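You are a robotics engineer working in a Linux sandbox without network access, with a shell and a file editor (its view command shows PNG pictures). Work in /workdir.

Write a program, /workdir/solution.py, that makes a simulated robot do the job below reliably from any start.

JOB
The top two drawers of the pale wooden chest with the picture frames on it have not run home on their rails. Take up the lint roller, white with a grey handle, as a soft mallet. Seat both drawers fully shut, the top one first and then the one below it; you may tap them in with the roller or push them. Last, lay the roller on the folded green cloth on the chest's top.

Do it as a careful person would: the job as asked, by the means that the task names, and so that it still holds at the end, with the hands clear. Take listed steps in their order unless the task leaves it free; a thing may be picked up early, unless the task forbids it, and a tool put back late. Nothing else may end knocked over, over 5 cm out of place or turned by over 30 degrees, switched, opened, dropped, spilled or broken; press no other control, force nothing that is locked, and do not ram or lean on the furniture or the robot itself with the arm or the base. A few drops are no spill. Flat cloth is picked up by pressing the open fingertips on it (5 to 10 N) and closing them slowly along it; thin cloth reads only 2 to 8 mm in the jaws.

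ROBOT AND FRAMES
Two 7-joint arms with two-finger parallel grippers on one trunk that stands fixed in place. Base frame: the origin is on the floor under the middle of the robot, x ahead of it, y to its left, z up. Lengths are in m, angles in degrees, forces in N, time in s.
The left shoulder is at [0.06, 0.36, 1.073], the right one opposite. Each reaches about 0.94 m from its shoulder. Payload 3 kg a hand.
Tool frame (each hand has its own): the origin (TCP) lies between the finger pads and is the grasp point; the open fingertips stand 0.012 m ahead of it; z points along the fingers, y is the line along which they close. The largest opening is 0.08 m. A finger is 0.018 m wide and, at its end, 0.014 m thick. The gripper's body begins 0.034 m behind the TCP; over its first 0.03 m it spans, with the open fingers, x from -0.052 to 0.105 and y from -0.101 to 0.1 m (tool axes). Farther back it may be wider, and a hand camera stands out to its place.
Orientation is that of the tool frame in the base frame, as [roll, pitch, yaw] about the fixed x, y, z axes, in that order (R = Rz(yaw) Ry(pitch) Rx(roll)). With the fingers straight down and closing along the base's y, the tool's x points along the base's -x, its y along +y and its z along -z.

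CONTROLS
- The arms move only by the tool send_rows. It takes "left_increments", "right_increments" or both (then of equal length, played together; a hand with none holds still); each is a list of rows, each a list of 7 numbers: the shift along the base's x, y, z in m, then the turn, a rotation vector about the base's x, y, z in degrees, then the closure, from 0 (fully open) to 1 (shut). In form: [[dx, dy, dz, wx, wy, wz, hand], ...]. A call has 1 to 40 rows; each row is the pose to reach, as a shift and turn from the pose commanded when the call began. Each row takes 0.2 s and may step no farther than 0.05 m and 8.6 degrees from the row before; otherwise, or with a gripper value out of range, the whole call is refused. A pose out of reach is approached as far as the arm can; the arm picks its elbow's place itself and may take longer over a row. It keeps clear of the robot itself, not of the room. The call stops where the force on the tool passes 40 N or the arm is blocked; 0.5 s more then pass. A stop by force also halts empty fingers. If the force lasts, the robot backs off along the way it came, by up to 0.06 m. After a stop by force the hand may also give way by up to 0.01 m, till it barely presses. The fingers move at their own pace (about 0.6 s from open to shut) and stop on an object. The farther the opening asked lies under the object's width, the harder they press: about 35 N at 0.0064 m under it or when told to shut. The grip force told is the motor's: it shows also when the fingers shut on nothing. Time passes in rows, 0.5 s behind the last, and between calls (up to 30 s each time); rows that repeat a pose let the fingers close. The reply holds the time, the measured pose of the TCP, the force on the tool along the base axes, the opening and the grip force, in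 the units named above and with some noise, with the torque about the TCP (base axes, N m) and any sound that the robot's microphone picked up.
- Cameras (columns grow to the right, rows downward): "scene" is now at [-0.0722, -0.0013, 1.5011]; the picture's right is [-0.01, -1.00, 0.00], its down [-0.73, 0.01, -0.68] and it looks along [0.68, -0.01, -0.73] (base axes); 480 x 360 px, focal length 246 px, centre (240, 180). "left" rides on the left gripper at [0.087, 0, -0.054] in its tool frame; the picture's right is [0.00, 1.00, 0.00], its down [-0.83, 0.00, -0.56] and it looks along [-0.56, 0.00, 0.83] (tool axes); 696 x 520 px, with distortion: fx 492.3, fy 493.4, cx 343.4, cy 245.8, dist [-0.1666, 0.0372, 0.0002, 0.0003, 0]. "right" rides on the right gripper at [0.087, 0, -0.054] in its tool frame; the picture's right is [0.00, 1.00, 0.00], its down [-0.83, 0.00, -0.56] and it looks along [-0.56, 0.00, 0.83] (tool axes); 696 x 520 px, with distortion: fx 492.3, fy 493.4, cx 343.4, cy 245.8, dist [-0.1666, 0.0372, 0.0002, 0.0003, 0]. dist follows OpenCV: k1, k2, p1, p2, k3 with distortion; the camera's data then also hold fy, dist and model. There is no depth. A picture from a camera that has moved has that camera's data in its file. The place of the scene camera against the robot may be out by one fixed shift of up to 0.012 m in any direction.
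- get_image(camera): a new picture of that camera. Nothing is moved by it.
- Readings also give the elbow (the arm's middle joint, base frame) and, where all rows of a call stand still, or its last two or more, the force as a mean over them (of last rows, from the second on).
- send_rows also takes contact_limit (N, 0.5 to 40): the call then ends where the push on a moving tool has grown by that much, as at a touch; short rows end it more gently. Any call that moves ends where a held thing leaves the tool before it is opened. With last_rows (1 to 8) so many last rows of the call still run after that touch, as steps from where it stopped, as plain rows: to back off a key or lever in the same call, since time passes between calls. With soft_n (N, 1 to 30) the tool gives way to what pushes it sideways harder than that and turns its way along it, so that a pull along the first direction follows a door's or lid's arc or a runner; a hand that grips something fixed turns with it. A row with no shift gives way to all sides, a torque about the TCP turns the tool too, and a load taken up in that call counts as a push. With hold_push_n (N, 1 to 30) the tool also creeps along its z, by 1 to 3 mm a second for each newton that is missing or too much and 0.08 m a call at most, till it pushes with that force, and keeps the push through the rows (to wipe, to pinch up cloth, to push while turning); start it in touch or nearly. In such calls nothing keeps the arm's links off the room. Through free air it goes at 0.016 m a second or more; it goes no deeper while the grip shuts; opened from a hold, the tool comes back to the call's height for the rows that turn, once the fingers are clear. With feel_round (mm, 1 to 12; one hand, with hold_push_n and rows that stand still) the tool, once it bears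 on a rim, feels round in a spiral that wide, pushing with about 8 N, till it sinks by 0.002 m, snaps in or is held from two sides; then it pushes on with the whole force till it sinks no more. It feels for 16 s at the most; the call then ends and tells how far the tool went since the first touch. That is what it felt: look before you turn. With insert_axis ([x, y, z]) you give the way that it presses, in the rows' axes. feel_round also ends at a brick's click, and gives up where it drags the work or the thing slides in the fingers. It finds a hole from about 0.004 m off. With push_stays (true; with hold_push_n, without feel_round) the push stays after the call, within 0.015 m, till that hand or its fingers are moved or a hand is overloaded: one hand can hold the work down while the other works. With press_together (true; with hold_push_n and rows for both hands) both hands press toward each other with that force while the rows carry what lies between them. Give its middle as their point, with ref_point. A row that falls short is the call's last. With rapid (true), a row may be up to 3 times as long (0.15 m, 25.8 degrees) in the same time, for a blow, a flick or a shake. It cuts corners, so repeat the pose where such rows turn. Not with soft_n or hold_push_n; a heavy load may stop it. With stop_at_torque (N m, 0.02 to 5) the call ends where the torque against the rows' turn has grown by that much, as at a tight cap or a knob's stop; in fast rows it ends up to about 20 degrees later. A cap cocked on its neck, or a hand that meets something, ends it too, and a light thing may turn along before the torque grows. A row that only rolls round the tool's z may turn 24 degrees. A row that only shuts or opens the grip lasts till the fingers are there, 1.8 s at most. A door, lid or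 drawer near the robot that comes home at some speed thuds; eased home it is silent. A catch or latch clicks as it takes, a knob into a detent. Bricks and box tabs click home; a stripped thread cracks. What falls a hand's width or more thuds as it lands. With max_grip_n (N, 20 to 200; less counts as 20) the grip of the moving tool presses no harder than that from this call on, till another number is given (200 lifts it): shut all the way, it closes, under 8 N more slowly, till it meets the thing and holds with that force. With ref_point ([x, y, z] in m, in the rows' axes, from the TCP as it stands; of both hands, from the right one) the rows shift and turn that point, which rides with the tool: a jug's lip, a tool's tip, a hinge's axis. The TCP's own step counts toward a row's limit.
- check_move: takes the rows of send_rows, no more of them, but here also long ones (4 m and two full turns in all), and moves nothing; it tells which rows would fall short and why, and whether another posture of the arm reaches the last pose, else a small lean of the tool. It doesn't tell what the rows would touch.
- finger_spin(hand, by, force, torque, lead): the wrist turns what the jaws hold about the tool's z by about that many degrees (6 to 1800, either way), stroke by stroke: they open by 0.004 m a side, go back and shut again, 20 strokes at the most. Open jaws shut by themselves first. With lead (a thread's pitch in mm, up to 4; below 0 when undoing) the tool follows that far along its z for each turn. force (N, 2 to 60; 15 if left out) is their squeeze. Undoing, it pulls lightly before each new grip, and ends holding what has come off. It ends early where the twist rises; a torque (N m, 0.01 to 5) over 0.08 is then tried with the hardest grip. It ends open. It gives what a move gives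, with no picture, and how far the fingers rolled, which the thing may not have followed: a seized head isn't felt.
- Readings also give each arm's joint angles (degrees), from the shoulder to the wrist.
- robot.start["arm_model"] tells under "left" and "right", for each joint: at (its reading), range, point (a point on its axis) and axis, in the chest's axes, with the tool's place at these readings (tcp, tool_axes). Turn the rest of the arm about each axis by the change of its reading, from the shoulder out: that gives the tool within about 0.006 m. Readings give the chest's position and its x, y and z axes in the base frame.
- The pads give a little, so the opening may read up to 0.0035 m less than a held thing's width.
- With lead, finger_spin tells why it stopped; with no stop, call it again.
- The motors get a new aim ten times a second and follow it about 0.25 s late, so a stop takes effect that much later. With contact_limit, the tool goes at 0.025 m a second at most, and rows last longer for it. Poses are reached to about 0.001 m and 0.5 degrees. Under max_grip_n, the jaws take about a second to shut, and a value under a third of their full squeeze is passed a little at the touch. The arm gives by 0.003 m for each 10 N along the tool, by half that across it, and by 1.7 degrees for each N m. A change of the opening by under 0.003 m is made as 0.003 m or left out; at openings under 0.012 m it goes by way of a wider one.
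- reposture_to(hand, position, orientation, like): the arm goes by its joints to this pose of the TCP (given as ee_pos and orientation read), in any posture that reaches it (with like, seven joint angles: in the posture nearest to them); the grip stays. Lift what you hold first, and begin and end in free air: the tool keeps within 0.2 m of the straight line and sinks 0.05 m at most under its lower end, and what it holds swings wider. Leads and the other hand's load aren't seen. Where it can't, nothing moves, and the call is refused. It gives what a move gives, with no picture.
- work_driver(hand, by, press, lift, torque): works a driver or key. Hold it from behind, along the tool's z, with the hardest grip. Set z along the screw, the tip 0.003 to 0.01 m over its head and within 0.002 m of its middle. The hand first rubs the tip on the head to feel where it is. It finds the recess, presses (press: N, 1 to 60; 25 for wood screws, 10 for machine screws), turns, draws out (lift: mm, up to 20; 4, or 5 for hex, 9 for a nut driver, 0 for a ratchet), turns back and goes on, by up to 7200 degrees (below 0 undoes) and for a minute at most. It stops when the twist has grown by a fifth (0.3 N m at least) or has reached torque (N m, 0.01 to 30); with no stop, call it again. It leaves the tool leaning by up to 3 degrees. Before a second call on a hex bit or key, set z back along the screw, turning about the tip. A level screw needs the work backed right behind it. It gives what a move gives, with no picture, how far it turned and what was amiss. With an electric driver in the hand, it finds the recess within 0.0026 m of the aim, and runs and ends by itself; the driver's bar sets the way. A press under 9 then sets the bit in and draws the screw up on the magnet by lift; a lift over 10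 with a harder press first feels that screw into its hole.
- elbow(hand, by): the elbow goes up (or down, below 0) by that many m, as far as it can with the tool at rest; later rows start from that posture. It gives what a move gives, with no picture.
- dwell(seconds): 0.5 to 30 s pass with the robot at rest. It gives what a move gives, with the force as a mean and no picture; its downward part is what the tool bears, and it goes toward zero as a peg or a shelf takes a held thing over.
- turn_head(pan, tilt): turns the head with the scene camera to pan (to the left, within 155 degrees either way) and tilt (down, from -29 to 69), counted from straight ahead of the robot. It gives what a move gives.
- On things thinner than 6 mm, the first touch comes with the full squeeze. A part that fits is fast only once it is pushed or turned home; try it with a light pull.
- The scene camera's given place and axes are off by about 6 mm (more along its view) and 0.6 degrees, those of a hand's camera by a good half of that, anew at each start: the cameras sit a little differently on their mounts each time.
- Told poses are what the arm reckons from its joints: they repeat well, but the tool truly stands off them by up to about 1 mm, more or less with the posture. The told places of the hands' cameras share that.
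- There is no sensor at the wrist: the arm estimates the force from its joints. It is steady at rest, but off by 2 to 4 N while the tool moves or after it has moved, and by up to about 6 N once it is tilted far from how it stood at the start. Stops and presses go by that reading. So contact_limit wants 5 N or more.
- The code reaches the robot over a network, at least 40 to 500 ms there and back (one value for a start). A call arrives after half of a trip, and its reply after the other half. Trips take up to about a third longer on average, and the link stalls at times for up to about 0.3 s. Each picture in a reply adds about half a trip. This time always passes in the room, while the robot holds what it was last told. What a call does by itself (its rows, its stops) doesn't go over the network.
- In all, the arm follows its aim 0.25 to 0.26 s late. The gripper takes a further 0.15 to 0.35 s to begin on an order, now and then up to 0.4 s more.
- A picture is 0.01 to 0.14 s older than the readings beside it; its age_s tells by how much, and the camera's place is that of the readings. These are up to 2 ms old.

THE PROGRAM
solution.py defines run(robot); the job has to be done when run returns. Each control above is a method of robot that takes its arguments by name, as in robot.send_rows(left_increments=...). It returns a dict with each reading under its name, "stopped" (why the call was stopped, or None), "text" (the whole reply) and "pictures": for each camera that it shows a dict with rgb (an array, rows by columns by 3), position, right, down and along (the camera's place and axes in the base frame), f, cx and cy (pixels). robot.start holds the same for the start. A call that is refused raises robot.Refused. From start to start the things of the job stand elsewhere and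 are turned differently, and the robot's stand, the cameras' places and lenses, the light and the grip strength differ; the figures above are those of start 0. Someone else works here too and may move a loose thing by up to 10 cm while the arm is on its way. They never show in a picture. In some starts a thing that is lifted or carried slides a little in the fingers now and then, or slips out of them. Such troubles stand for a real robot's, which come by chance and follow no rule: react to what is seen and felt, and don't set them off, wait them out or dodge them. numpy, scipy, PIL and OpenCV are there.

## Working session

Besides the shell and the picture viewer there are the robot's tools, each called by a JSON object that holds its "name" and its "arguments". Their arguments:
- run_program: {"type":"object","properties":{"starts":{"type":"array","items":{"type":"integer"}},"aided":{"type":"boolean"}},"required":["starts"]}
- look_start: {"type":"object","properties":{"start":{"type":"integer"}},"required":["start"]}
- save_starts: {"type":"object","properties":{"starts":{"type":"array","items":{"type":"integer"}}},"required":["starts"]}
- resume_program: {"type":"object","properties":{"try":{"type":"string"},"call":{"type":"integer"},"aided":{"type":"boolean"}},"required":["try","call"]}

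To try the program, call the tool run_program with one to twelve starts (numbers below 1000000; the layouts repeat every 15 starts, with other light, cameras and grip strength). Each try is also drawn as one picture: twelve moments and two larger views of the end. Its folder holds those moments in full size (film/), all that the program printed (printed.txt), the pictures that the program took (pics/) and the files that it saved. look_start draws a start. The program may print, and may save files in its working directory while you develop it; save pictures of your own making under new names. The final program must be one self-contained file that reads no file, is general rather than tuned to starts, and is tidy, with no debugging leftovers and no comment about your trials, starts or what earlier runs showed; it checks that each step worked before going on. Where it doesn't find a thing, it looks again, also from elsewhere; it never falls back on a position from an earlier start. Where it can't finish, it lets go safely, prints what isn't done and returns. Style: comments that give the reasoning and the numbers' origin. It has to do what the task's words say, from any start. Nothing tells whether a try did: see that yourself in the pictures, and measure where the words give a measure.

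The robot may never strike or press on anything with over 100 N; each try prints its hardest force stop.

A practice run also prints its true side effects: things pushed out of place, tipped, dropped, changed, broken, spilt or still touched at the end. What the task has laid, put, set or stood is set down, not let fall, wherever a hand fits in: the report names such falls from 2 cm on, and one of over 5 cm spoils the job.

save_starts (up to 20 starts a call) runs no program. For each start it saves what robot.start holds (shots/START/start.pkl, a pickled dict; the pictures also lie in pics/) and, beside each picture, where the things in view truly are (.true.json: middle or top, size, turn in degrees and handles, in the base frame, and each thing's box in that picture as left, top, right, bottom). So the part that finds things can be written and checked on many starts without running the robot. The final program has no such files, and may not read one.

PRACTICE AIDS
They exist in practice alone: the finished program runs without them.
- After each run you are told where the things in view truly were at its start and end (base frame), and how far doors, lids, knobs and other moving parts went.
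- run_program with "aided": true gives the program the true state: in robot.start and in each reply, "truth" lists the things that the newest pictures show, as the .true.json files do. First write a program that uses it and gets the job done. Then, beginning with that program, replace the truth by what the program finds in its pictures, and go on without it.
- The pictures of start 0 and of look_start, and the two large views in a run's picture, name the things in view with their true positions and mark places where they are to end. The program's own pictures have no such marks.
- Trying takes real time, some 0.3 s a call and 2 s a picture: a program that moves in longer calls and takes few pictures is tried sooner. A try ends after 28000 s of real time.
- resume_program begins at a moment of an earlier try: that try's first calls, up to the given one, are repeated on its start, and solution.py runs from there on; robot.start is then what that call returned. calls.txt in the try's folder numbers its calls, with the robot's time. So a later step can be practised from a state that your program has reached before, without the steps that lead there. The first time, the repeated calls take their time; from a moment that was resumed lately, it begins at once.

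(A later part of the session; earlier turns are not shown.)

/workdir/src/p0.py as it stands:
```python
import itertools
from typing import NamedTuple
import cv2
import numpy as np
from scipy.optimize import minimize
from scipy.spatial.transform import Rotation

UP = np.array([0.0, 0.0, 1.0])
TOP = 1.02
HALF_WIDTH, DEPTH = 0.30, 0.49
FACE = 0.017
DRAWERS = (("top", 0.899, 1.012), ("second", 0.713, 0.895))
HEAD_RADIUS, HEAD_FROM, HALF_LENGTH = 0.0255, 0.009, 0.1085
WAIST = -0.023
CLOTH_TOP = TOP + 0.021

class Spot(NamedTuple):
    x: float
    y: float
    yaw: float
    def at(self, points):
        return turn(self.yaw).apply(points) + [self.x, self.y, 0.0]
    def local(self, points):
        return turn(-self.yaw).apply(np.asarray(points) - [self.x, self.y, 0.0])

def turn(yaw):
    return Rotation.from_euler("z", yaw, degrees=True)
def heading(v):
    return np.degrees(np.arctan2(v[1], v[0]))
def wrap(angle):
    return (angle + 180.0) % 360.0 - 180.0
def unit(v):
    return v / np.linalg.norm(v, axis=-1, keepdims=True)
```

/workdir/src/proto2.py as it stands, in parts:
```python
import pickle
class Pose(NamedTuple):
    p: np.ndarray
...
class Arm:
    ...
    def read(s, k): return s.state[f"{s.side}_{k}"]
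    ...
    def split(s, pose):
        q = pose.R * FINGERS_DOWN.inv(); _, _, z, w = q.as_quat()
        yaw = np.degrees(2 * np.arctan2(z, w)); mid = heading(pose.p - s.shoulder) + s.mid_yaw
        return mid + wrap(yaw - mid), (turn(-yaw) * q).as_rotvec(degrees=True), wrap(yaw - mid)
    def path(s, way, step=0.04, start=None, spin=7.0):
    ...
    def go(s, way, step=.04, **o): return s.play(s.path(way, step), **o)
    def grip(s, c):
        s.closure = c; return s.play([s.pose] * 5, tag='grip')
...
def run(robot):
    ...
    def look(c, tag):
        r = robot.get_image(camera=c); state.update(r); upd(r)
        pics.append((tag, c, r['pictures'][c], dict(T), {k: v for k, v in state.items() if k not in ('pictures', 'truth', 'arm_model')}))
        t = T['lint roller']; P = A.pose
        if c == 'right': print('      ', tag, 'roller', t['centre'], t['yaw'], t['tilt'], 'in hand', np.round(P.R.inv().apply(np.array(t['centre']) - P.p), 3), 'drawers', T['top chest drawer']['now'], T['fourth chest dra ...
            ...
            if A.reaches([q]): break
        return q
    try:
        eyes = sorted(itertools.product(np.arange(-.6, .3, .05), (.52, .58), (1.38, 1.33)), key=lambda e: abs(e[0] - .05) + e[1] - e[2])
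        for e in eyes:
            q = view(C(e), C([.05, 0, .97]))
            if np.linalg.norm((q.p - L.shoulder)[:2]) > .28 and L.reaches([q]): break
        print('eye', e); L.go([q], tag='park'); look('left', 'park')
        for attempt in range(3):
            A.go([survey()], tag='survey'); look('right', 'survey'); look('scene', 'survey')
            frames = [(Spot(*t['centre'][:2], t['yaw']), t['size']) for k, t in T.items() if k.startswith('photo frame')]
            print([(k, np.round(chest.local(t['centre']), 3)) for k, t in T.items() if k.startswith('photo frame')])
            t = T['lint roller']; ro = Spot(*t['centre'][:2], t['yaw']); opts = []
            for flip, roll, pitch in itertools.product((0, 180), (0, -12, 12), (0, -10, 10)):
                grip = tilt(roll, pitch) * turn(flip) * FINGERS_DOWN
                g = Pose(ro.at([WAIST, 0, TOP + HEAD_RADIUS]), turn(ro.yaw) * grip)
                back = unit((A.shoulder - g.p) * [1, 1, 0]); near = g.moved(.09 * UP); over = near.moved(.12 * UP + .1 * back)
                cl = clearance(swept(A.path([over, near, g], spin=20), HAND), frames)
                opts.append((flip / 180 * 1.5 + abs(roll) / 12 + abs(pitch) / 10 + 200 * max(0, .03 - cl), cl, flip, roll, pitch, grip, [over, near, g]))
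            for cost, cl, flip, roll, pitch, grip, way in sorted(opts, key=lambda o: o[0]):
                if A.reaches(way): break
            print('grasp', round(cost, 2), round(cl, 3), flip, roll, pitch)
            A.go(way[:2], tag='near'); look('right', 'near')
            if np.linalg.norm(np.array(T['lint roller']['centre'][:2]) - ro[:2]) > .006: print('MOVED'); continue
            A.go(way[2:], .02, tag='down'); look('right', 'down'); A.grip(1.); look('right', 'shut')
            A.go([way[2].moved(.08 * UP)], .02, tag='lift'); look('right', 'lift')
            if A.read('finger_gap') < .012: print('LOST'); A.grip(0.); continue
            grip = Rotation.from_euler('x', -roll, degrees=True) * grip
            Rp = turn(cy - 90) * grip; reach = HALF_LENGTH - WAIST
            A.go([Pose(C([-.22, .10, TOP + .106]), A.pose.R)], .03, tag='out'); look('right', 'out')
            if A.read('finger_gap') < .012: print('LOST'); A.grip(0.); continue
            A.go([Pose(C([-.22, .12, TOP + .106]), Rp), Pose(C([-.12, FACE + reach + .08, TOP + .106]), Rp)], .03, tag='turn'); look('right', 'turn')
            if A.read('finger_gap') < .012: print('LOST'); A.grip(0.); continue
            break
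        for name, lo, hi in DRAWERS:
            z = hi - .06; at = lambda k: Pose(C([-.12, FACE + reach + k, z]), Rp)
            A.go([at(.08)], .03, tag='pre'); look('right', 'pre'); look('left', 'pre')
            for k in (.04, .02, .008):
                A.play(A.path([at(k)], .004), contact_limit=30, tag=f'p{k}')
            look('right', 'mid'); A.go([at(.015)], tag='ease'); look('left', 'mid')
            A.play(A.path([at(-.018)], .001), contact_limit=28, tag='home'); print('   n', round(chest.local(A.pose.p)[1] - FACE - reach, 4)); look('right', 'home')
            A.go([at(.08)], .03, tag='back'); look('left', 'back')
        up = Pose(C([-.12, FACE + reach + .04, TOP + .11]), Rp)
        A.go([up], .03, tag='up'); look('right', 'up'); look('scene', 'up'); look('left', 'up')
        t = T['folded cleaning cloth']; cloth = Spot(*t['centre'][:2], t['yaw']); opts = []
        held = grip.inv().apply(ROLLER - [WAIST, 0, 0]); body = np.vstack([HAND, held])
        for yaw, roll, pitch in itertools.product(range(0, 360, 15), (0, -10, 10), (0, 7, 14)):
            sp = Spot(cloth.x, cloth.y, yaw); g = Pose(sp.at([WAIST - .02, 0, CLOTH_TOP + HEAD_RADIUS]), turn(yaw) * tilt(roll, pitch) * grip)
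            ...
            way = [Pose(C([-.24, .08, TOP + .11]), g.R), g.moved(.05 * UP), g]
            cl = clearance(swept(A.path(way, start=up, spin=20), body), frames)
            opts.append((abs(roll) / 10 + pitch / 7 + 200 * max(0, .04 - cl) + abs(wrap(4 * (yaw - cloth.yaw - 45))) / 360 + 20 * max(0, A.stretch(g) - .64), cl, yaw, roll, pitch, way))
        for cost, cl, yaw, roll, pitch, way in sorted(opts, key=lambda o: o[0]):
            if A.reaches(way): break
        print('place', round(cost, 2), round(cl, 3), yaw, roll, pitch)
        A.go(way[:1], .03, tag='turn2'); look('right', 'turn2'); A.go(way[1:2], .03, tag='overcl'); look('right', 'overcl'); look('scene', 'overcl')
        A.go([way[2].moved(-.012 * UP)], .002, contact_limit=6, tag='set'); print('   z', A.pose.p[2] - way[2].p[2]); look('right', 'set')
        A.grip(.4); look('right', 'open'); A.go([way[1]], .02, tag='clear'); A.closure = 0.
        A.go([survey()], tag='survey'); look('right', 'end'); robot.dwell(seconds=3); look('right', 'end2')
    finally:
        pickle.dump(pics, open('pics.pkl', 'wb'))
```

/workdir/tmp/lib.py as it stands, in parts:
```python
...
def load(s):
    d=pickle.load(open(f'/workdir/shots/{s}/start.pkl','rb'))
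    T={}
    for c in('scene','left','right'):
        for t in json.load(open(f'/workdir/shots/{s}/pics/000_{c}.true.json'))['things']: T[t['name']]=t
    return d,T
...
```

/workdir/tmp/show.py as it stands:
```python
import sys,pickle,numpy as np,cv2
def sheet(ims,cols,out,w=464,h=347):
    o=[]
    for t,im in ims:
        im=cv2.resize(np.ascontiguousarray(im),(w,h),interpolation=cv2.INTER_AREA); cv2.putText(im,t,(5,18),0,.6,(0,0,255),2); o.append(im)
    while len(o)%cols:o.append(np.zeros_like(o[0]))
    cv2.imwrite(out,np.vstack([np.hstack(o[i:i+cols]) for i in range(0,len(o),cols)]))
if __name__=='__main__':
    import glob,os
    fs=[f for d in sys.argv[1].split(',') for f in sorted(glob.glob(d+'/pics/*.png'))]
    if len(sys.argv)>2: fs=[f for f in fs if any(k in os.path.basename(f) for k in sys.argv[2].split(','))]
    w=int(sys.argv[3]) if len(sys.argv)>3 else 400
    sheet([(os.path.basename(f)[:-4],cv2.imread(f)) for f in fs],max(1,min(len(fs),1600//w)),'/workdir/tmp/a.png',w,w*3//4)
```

```bash
cd /workdir; cut -c1-175 runs/004_start13/printed.txt | sed 's/cloth \[.*//' | head -64; echo; grep -E "grasp|check|^p0|home|photo" runs/004_start7/printed.txt | cut -c1-175
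```

```text
eye (np.float64(-0.04999999999999949), 0.52, 1.33)
park     t 3.1 err [ 0.     0.    -0.001] F [0.0, -0.2, 0.9] gap 0.0801 0.2 q [ 30  15  -3  68  18  83 -52]  {}
survey   t 4.8 err [-0. -0.  0.] F [2.8, -1.5, -0.4] gap 0.0801 0.0 q [-22 -38  -5 111  -4 106   5]  {}
       survey roller [0.42, -0.564, 1.046] 95.0 0 in hand [-0.1    0.019  0.315] drawers 0.05 0.05 
[('photo frameb', array([-0.032, -0.17 ,  1.109]))]
grasp 2.35 0.023 0 -12 0
near     t 10.3 err [ 0.  0. -0.] F [2.2, 2.7, 0.4] gap 0.0801 0.0 q [  20  -44  -46  139  -28   65 -105]  {}
       near roller [0.42, -0.564, 1.046] 95.0 0 in hand [-0.023  0.018  0.088] drawers 0.05 0.05 
down     t 12.0 err [ 0.001 -0.001 -0.001] F [0.6, 0.3, 0.2] gap 0.0801 0.2 q [  20  -39  -53  148  -31   50 -105]  {}
       down roller [0.511, -0.564, 1.046] 106.0 36 in hand [-0.016 -0.088  0.018] drawers 0.05 0.05 
grip     t 14.8 err [-0.001 -0.     0.001] F [0.8, -0.6, 1.0] gap 0.0 20.1 q [  20  -39  -53  148  -31   50 -105]  {}
       shut roller [0.511, -0.564, 1.046] 106.0 36 in hand [-0.016 -0.089  0.019] drawers 0.05 0.05 
lift     t 16.5 err [0.001 0.    0.001] F [2.1, -0.5, -1.7] gap 0.0 20.0 q [  20  -43  -46  140  -28   63 -104]  {}
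       lift roller [0.511, -0.564, 1.046] 106.0 36 in hand [-0.015 -0.071  0.097] drawers 0.05 0.05 
LOST
grip     t 18.7 err [-0. -0. -0.] F [0.6, 0.0, -0.9] gap 0.0801 0.0 q [  20  -43  -46  140  -28   63 -104]  {}
survey   t 23.1 err [-0.  0.  0.] F [3.8, 0.9, 0.6] gap 0.0801 0.1 q [-16 -39  -8 111  -6 106   8]  {}
       survey roller [0.511, -0.564, 1.046] 106.0 36 in hand [-0.176  0.066  0.317] drawers 0.05 0.05 
[('photo frameb', array([-0.032, -0.17 ,  1.109])), ('photo frameB', array([ 0.069, -0.36 ,  1.141]))]
grasp 6.0 0.0 0 0 0
near     t 28.7 err [-0.001 -0.001 -0.001] F [3.1, -0.1, 1.5] gap 0.0801 0.2 q [  30  -14  -52  118  -12   71 -123]  {}
       near roller [0.511, -0.564, 1.046] 106.0 36 in hand [-0.023 -0.002  0.089] drawers 0.05 0.05 
down     t 30.4 err [0.    0.001 0.   ] F [0.8, -2.2, 0.4] gap 0.0801 0.0 q [  31   -9  -56  128   -9   57 -126]  {}
       down roller [0.511, -0.564, 1.046] 106.0 36 in hand [-0.023  0.    -0.001] drawers 0.05 0.05 
grip     t 33.0 err [0. 0. 0.] F [0.5, -2.6, 0.6] gap 0.0237 25.8 q [  31   -9  -56  128   -9   57 -126]  {}
       shut roller [0.511, -0.564, 1.046] 106.0 36 in hand [-0.023  0.    -0.   ] drawers 0.05 0.05 
lift     t 34.5 err [-0. -0. -0.] F [0.7, -1.6, -2.2] gap 0.0234 25.7 q [  29  -14  -51  120  -12   69 -123]  {}
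       lift roller [0.512, -0.565, 1.122] 105.0 37 in hand [-0.022 -0.001  0.003] drawers 0.05 0.05 
out      t 37.2 err [-0. -0.  0.] F [3.0, -0.7, -0.9] gap 0.0234 25.5 q [ 33 -36 -23 142 -14  72 -88]  {}
       out roller [0.426, -0.303, 1.123] 105.0 37 in hand [-0.022 -0.     0.003] drawers 0.05 0.05 
turn     t 45.4 err [-0.001 -0.     0.   ] F [2.2, -0.6, -0.5] gap 0.0234 26.1 q [ -7 -12  24 122   5  68 105]  {}
       turn roller [0.531, -0.218, 1.123] -91.0 37 in hand [-0.022 -0.001  0.003] drawers 0.05 0.05 
pre      t 48.0 err [ 0.001 -0.    -0.001] F [1.9, 0.0, -2.0] gap 0.0234 25.7 q [ -6   2  25 136  -1  42 110]  {}
       pre roller [0.532, -0.218, 0.947] -91.0 37 in hand [-0.022 -0.001  0.004] drawers 0.05 0.05 
p0.04    t 50.7 err [-0.001  0.006 -0.   ] F [1.3, 15.9, -1.0] gap 0.0234 26.1 q [ -8   0  23 138  -1  42 106]  {}
p0.02    t 52.6 err [0.    0.001 0.001] F [-0.4, 17.8, 0.1] gap 0.0234 26.1 q [ -9  -1  22 139   0  42 102]  {}
p0.008   t 54.0 err [-0. -0.  0.] F [0.4, 16.5, -0.7] gap 0.0234 25.6 q [-10  -1  21 139   1  42 100]  {}
       mid roller [0.531, -0.29, 0.948] -91.0 38 in hand [-0.022 -0.001  0.004] drawers 0.0055 0.05 
ease     t 54.9 err [ 0.002 -0.007 -0.001] F [0.4, -0.9, -1.1] gap 0.0234 26.0 q [-10  -1  21 139   1  42 101]  {}
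home     t 59.5 err [ 0.     0.019 -0.001] F [1.0, 3.3, -2.4] gap 0.0231 26.1 q [-10  -2  20 140   1  41  99] stopped in row 20 (right hand): the force on the tool changed by 
   n 0.0013
       home roller [0.531, -0.295, 0.947] -91.0 39 in hand [-0.021 -0.001  0.004] drawers -0.0 0.05 
back     t 60.7 err [ 0.001 -0.     0.   ] F [3.6, -1.6, -1.4] gap 0.0231 25.9 q [ -5   2  24 136  -2  43 110]  {}
pre      t 62.2 err [0. 0. 0.] F [1.8, -2.5, -0.9] gap 0.0231 25.9 q [  0  18  18 137 -12  26 118]  {}
       pre roller [0.532, -0.217, 0.831] -91.0 39 in hand [-0.022 -0.001  0.004] drawers -0.0 0.05 
p0.04    t 65.1 err [-0.     0.004  0.   ] F [1.7, 10.4, -2.3] gap 0.0231 26.5 q [  1  16  13 140  -8  25 111]  {}
p0.02    t 66.9 err [-0. -0.  0.] F [-0.4, 11.1, -2.1] gap 0.0231 26.1 q [ -1  15  12 140  -8  25 108]  {}
p0.008   t 68.0 err [-0. -0.  0.] F [0.5, 11.5, -1.9] gap 0.0231 26.1 q [ -2  15  12 141  -8  25 106]  {}
       mid roller [0.531, -0.289, 0.831] -91.0 39 in hand [-0.021 -0.001  0.004] drawers -0.0 0.0069 
ease     t 68.8 err [ 0.001 -0.004 -0.   ] F [2.9, 1.8, -0.7] gap 0.0231 25.9 q [ -2  15  12 141  -7  25 106]  {}
home     t 74.8 err [-0.001  0.017 -0.001] F [0.7, 3.5, -1.7] gap 0.0225 26.1 q [ -2  15  11 142  -7  24 106] stopped in row 26 (right hand): the force on the tool changed by 
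   n -0.0007
       home roller [0.53, -0.295, 0.83] -91.0 43 in hand [-0.019 -0.001  0.004] drawers -0.0 -0.0 
back     t 76.0 err [ 0.001 -0.     0.001] F [1.5, 1.3, -0.7] gap 0.0225 26.5 q [  5  17  13 137  -8  26 115]  {}
up       t 78.8 err [-0.  0. -0.] F [3.4, -1.0, -3.0] gap 0.0225 26.2 q [  2 -13  12 124   3  69 103]  {}
       up roller [0.532, -0.255, 1.126] -91.0 43 in hand [-0.02   0.     0.004] drawers -0.0 -0.0 
place 4.38 0.025 60 -10 0
turn2    t 84.3 err [ 0. -0. -0.] F [3.3, -0.9, -2.1] gap 0.0219 26.0 q [ 20 -44 -12 150 -16  66 -43]  {}
       turn2 roller [0.423, -0.328, 1.124] 57.0 58 in hand [-0.019 -0.     0.006] drawers -0.0 -0.0 
overcl   t 88.7 err [-0.001  0.016  0.004] F [2.1, -0.8, -1.1] gap 0.0219 26.2 q [  51  -15  -99  110  -14   59 -104] stopped in row 18 (right hand): the force on the tool pas
       overcl roller [0.436, -0.829, 1.112] 57.0 63 in hand [-0.018 -0.001  0.008] drawers -0.0 -0.0 
set      t 90.2 err [-0.001  0.015  0.062] F [2.3, 0.6, -1.6] gap 0.0219 26.1 q [  52  -16 -100  110  -14   59 -103] stopped in row 3 (right hand): the force on the tool chang
   z 0.04960000000000009
       set roller [0.436, -0.828, 1.109] 57.0 63 in hand [-0.019  0.     0.007] drawers -0.0 -0.0 

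[('photo frameb', array([-1.000e-03, -1.180e-01,  1.109e+00]))]
grasp 1.5 0.047 180 0 0
[('photo frameb', array([-1.000e-03, -1.180e-01,  1.109e+00])), ('photo frameB', array([ 0.101, -0.307,  1.141]))]
grasp 1.5 0.038 180 0 0
p0.04    t 37.7 err [-0.005  0.005  0.001] F [-9.2, 9.5, -2.6] gap 0.0243 33.1 q [ 34  46  24  72 -18  66 -77]  {}
p0.02    t 39.7 err [-0.  0. -0.] F [-7.6, 9.8, -2.7] gap 0.0243 32.9 q [ 32  45  24  72 -18  66 -79]  {}
p0.008   t 41.0 err [ 0.  0. -0.] F [-6.9, 11.0, -2.2] gap 0.0243 33.3 q [ 31  45  24  73 -18  66 -79]  {}
home     t 47.8 err [-0.016  0.015  0.001] F [-2.2, -0.4, -0.3] gap 0.024 32.8 q [ 31  45  24  72 -18  67 -80] stopped in row 26 (right hand): the force on the tool changed by
       home roller [0.584, 0.167, 0.948] -46.0 10 in hand [0.023 0.001 0.004] drawers -0.0 0.05 cloth [0.882, -0.178, 1.03]
p0.04    t 53.7 err [-0.006  0.004  0.001] F [-8.4, 7.2, -2.5] gap 0.024 33.2 q [ 35  54  22  74 -21  56 -75]  {}
p0.02    t 55.6 err [0. 0. 0.] F [-9.5, 7.2, -1.6] gap 0.024 33.1 q [ 33  54  22  74 -21  56 -77]  {}
p0.008   t 56.9 err [ 0.001 -0.     0.   ] F [-9.9, 6.2, -1.1] gap 0.024 33.2 q [ 32  54  22  74 -21  56 -78]  {}
home     t 63.4 err [-0.015  0.015 -0.001] F [-1.5, 0.5, -2.2] gap 0.024 33.0 q [ 31  54  22  75 -21  55 -78] stopped in row 25 (right hand): the force on the tool changed by 
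       home roller [0.584, 0.167, 0.83] -46.0 11 in hand [0.022 0.001 0.004] drawers -0.0 -0.0 cloth [0.882, -0.178, 1.03]
```

View /workdir/runs/004_start13/film.png

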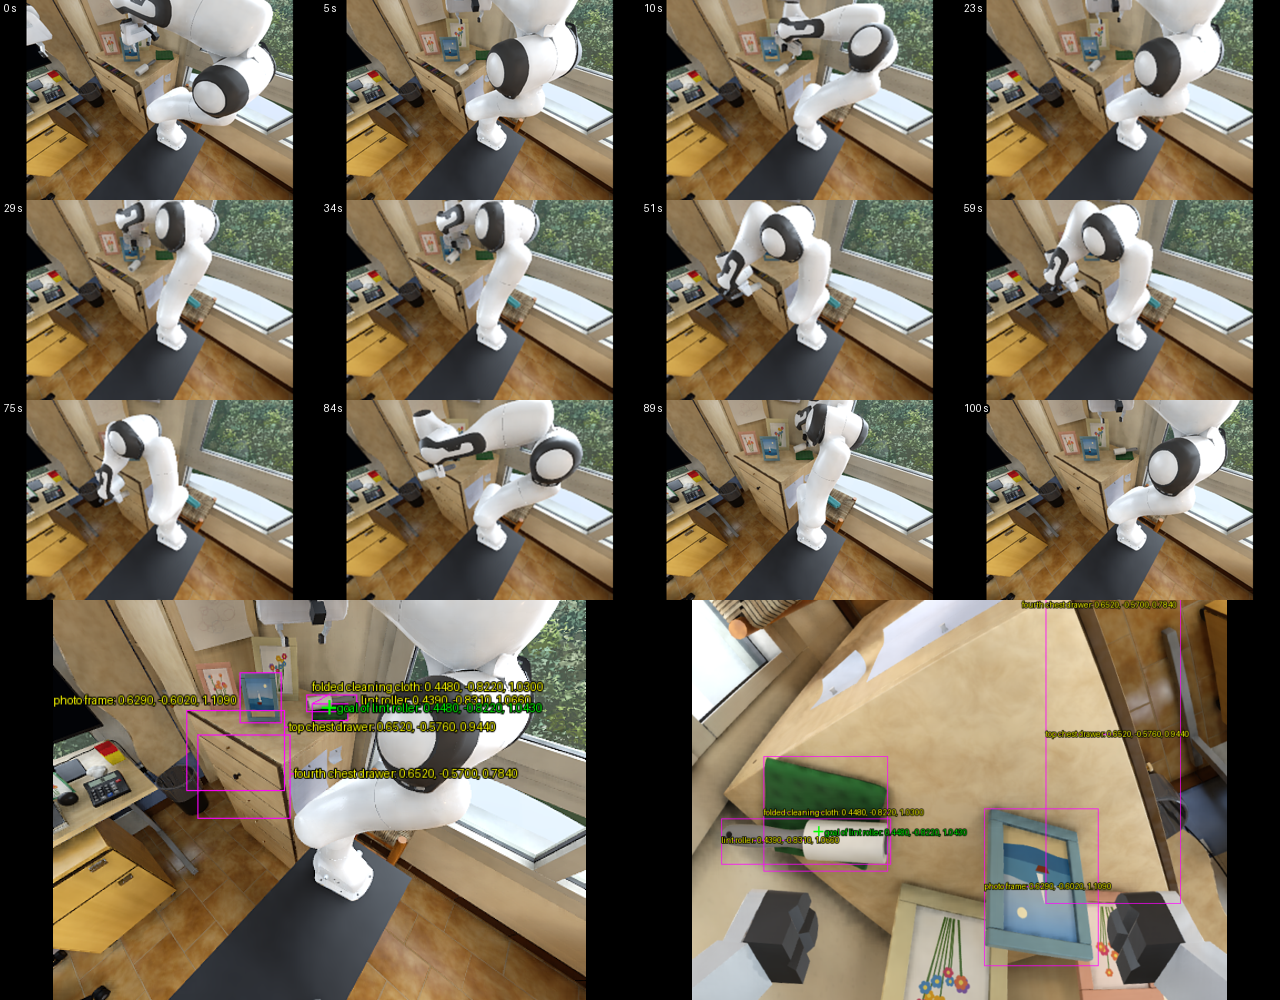

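```bash
cd /workdir; cat > tmp/showp.py <<'E'
import sys,pickle
sys.path.insert(0,'/workdir/tmp')
from show import sheet
ims=[]
for spec in sys.argv[2:]:
    d,tags=spec.split(':'); P=pickle.load(open(f'/workdir/runs/{d}/pics.pkl','rb'))
    for i,p in enumerate(P):
        if f'{p[0]}.{p[1][0]}' in tags.split(',') or str(i) in tags.split(','): ims.append((f'{d[4:]} {i} {p[0]}',p[2]['rgb'][...,::-1]))
w=int(sys.argv[1]); sheet(ims,min(len(ims),1600//w),'/workdir/tmp/a.png',w,w*3//4)
E
python3 tmp/showp.py 400 004_start13:near.r,down.r,overcl.r,overcl.s,park.l,1 004_start7:near.r,up.r,overcl.r; grep -E "survey roller|near roller|MOVED" runs/004_start7/printed.txt | cut -c1-80
```

```text
       survey roller [0.705, -0.073, 1.046] -149.0 0 in hand [-0.12   0.053  0.3
       near roller [0.705, -0.073, 1.046] -149.0 0 in hand [ 0.024 -0.001  0.09 
       survey roller [0.711, -0.066, 1.046] -151.0 0 in hand [-0.129  0.057  0.3
       near roller [0.711, -0.066, 1.046] -151.0 0 in hand [ 0.022 -0.001  0.091
```

View /workdir/tmp/a.png

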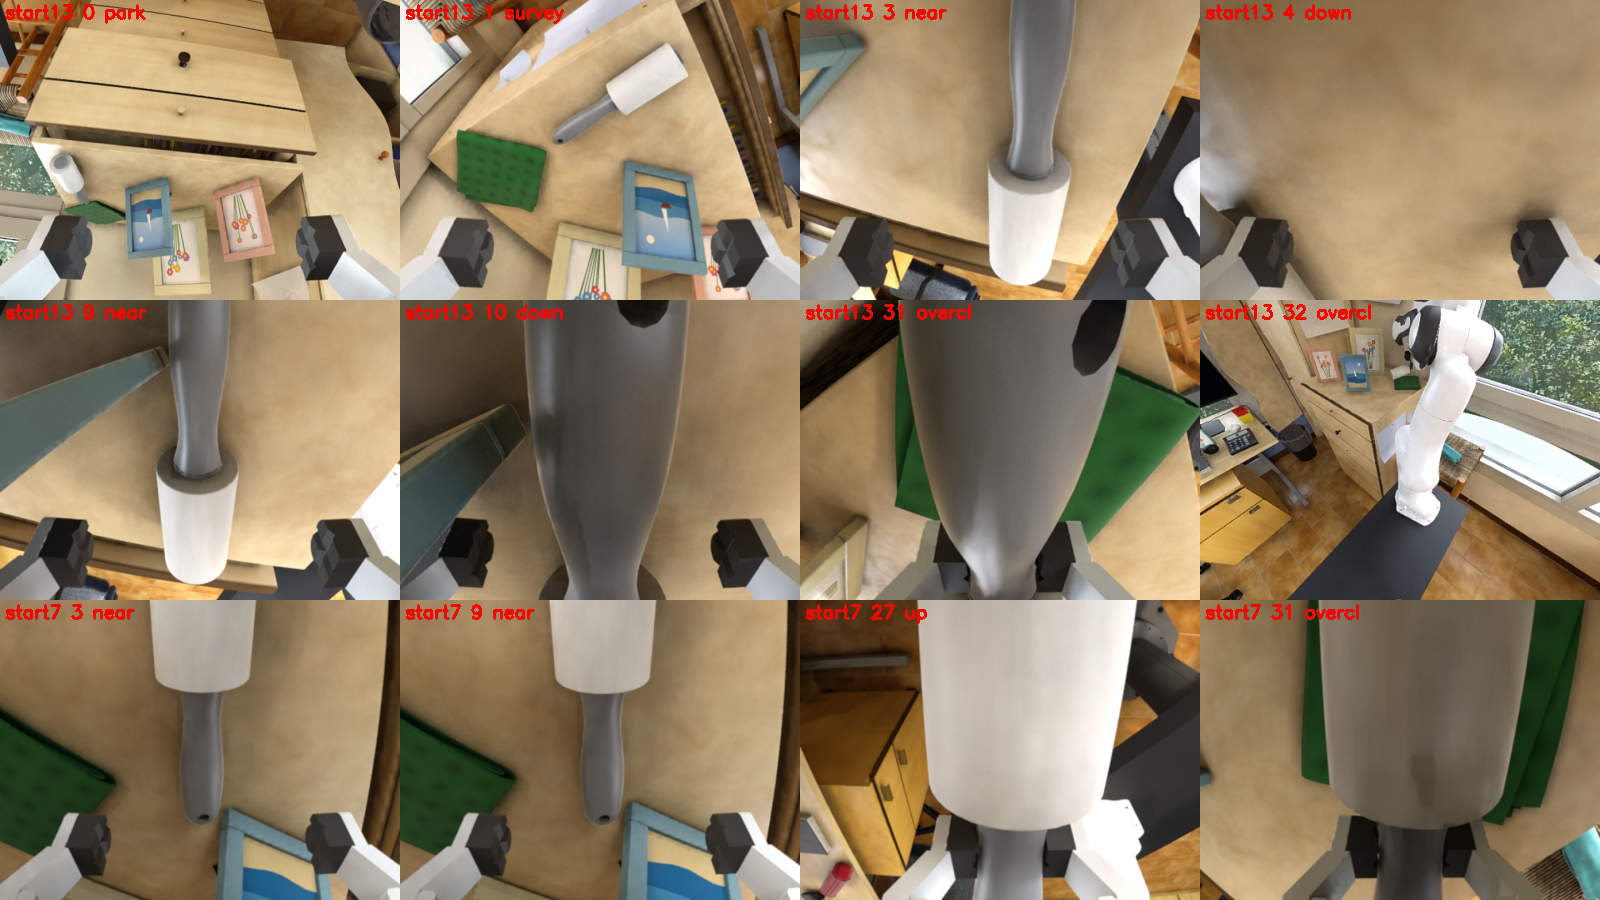

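```bash
cd /workdir; head -24 runs/004_start7/printed.txt | sed 's/cloth \[.*//' | cut -c1-200; head -12 runs/004_start13/calls.txt | cut -c1-200
```

```text
eye (np.float64(0.0500000000000006), 0.52, 1.38)
park     t 2.0 err [ 0. -0.  0.] F [2.2, -2.4, -0.9] gap 0.08 0.0 q [  0 -19 -18  99  10  92 -63]  {}
survey   t 3.6 err [ 0.    -0.    -0.001] F [-0.5, 0.3, -1.4] gap 0.08 0.0 q [ 15  11   6  61  -1 106   1]  {}
       survey roller [0.705, -0.073, 1.046] -149.0 0 in hand [-0.12   0.053  0.315] drawers 0.05 0.05 
[('photo frameb', array([-1.000e-03, -1.180e-01,  1.109e+00]))]
grasp 1.5 0.047 180 0 0
near     t 6.1 err [0.    0.001 0.   ] F [1.1, -0.6, -1.1] gap 0.08 0.0 q [19 36  8 57 -5 87 -5]  {}
       near roller [0.705, -0.073, 1.046] -149.0 0 in hand [ 0.024 -0.001  0.09 ] drawers 0.05 0.05 
down     t 7.8 err [-0.    -0.001  0.   ] F [-1.4, 0.2, 0.6] gap 0.08 0.1 q [18 35  8 72 -5 73 -4]  {}
       down roller [0.705, -0.073, 1.046] -149.0 0 in hand [ 0.022  0.001 -0.   ] drawers 0.05 0.05 
grip     t 10.1 err [-0.  0. -0.] F [-0.9, 0.1, 0.7] gap 0.024 33.1 q [19 35  8 72 -5 73 -4]  {}
       shut roller [0.705, -0.072, 1.046] -148.0 0 in hand [ 0.022  0.001 -0.001] drawers 0.05 0.05 
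lift     t 11.7 err [ 0.     0.    -0.001] F [0.6, -1.0, -1.3] gap 0.0 26.1 q [19 36  8 58 -5 86 -5] stopped in row 5 (right hand): the held thing left the tool; the commanded pose is now the {}
       lift roller [0.711, -0.066, 1.046] -151.0 0 in hand [0.014 0.003 0.079] drawers 0.05 0.05 
LOST
grip     t 14.0 err [-0.  0.  0.] F [0.0, -0.4, -1.3] gap 0.08 0.0 q [19 36  8 58 -5 86 -5]  {}
survey   t 16.2 err [ 0.001 -0.    -0.001] F [-0.3, -0.7, -2.1] gap 0.08 0.0 q [ 15  11   6  61  -1 107   1]  {}
       survey roller [0.711, -0.066, 1.046] -151.0 0 in hand [-0.129  0.057  0.314] drawers 0.05 0.05 
[('photo frameb', array([-1.000e-03, -1.180e-01,  1.109e+00])), ('photo frameB', array([ 0.101, -0.307,  1.141]))]
grasp 1.5 0.038 180 0 0
near     t 18.6 err [-0.001 -0.     0.002] F [-1.5, 0.1, -0.6] gap 0.08 0.1 q [20 39  8 52 -5 89 -2]  {}
       near roller [0.711, -0.066, 1.046] -151.0 0 in hand [ 0.022 -0.001  0.091] drawers 0.05 0.05 
down     t 20.3 err [ 0.  0. -0.] F [-1.4, -0.8, 0.6] gap 0.08 0.1 q [19 37  8 68 -5 74 -2]  {}
       down roller [0.711, -0.066, 1.046] -151.0 0 in hand [ 0.023 -0.    -0.001] drawers 0.05 0.05 
1 0.1 s check_move
2 3.1 s send_rows
3 3.2 s get_image
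4 3.3 s check_move
5 4.8 s send_rows
6 5.0 s get_image
7 5.1 s get_image
8 5.2 s check_move
9 10.3 s send_rows
10 10.4 s get_image
11 12.0 s send_rows
12 12.0 s get_image
```

```bash
cd /workdir/src; python3 - <<'E'
s=open('proto2.py').read()
s=s.replace("import pickle\n","import pickle, builtins\ndef print(*a):\n    builtins.print(*a, file=open('log.txt','a'))\n")
s=s.replace("            print([(k, np.round","            frames.append((Spot(*C([0, -DEPTH - .1, 0])[:2], cy), (3, .2, 1.)))\n            print([(k, np.round")
s=s.replace("look('right', 'down'); A.grip(1.)","look('right', 'down')\n            if np.linalg.norm(np.array(T['lint roller']['centre'][:2]) - ro[:2]) > .006: print('MOVED late'); A.go(way[1:2]); continue\n            A.grip(1.)")
s=s.replace("range(3):","range(4):")
s=s.replace("look('right', 'pre'); look('left', 'pre')","look('right', 'pre')").replace("look('right', 'mid'); ","").replace("look('right', 'open'); ","").replace("; robot.dwell(seconds=3); look('right', 'end2')","")
s=s.replace("for k in (.04, .02, .008):","for k in (.008,):")
open('proto2.py','w').write(s)
E
cat p0.py proto2.py > ../solution.py
```

```text
(no output)
```

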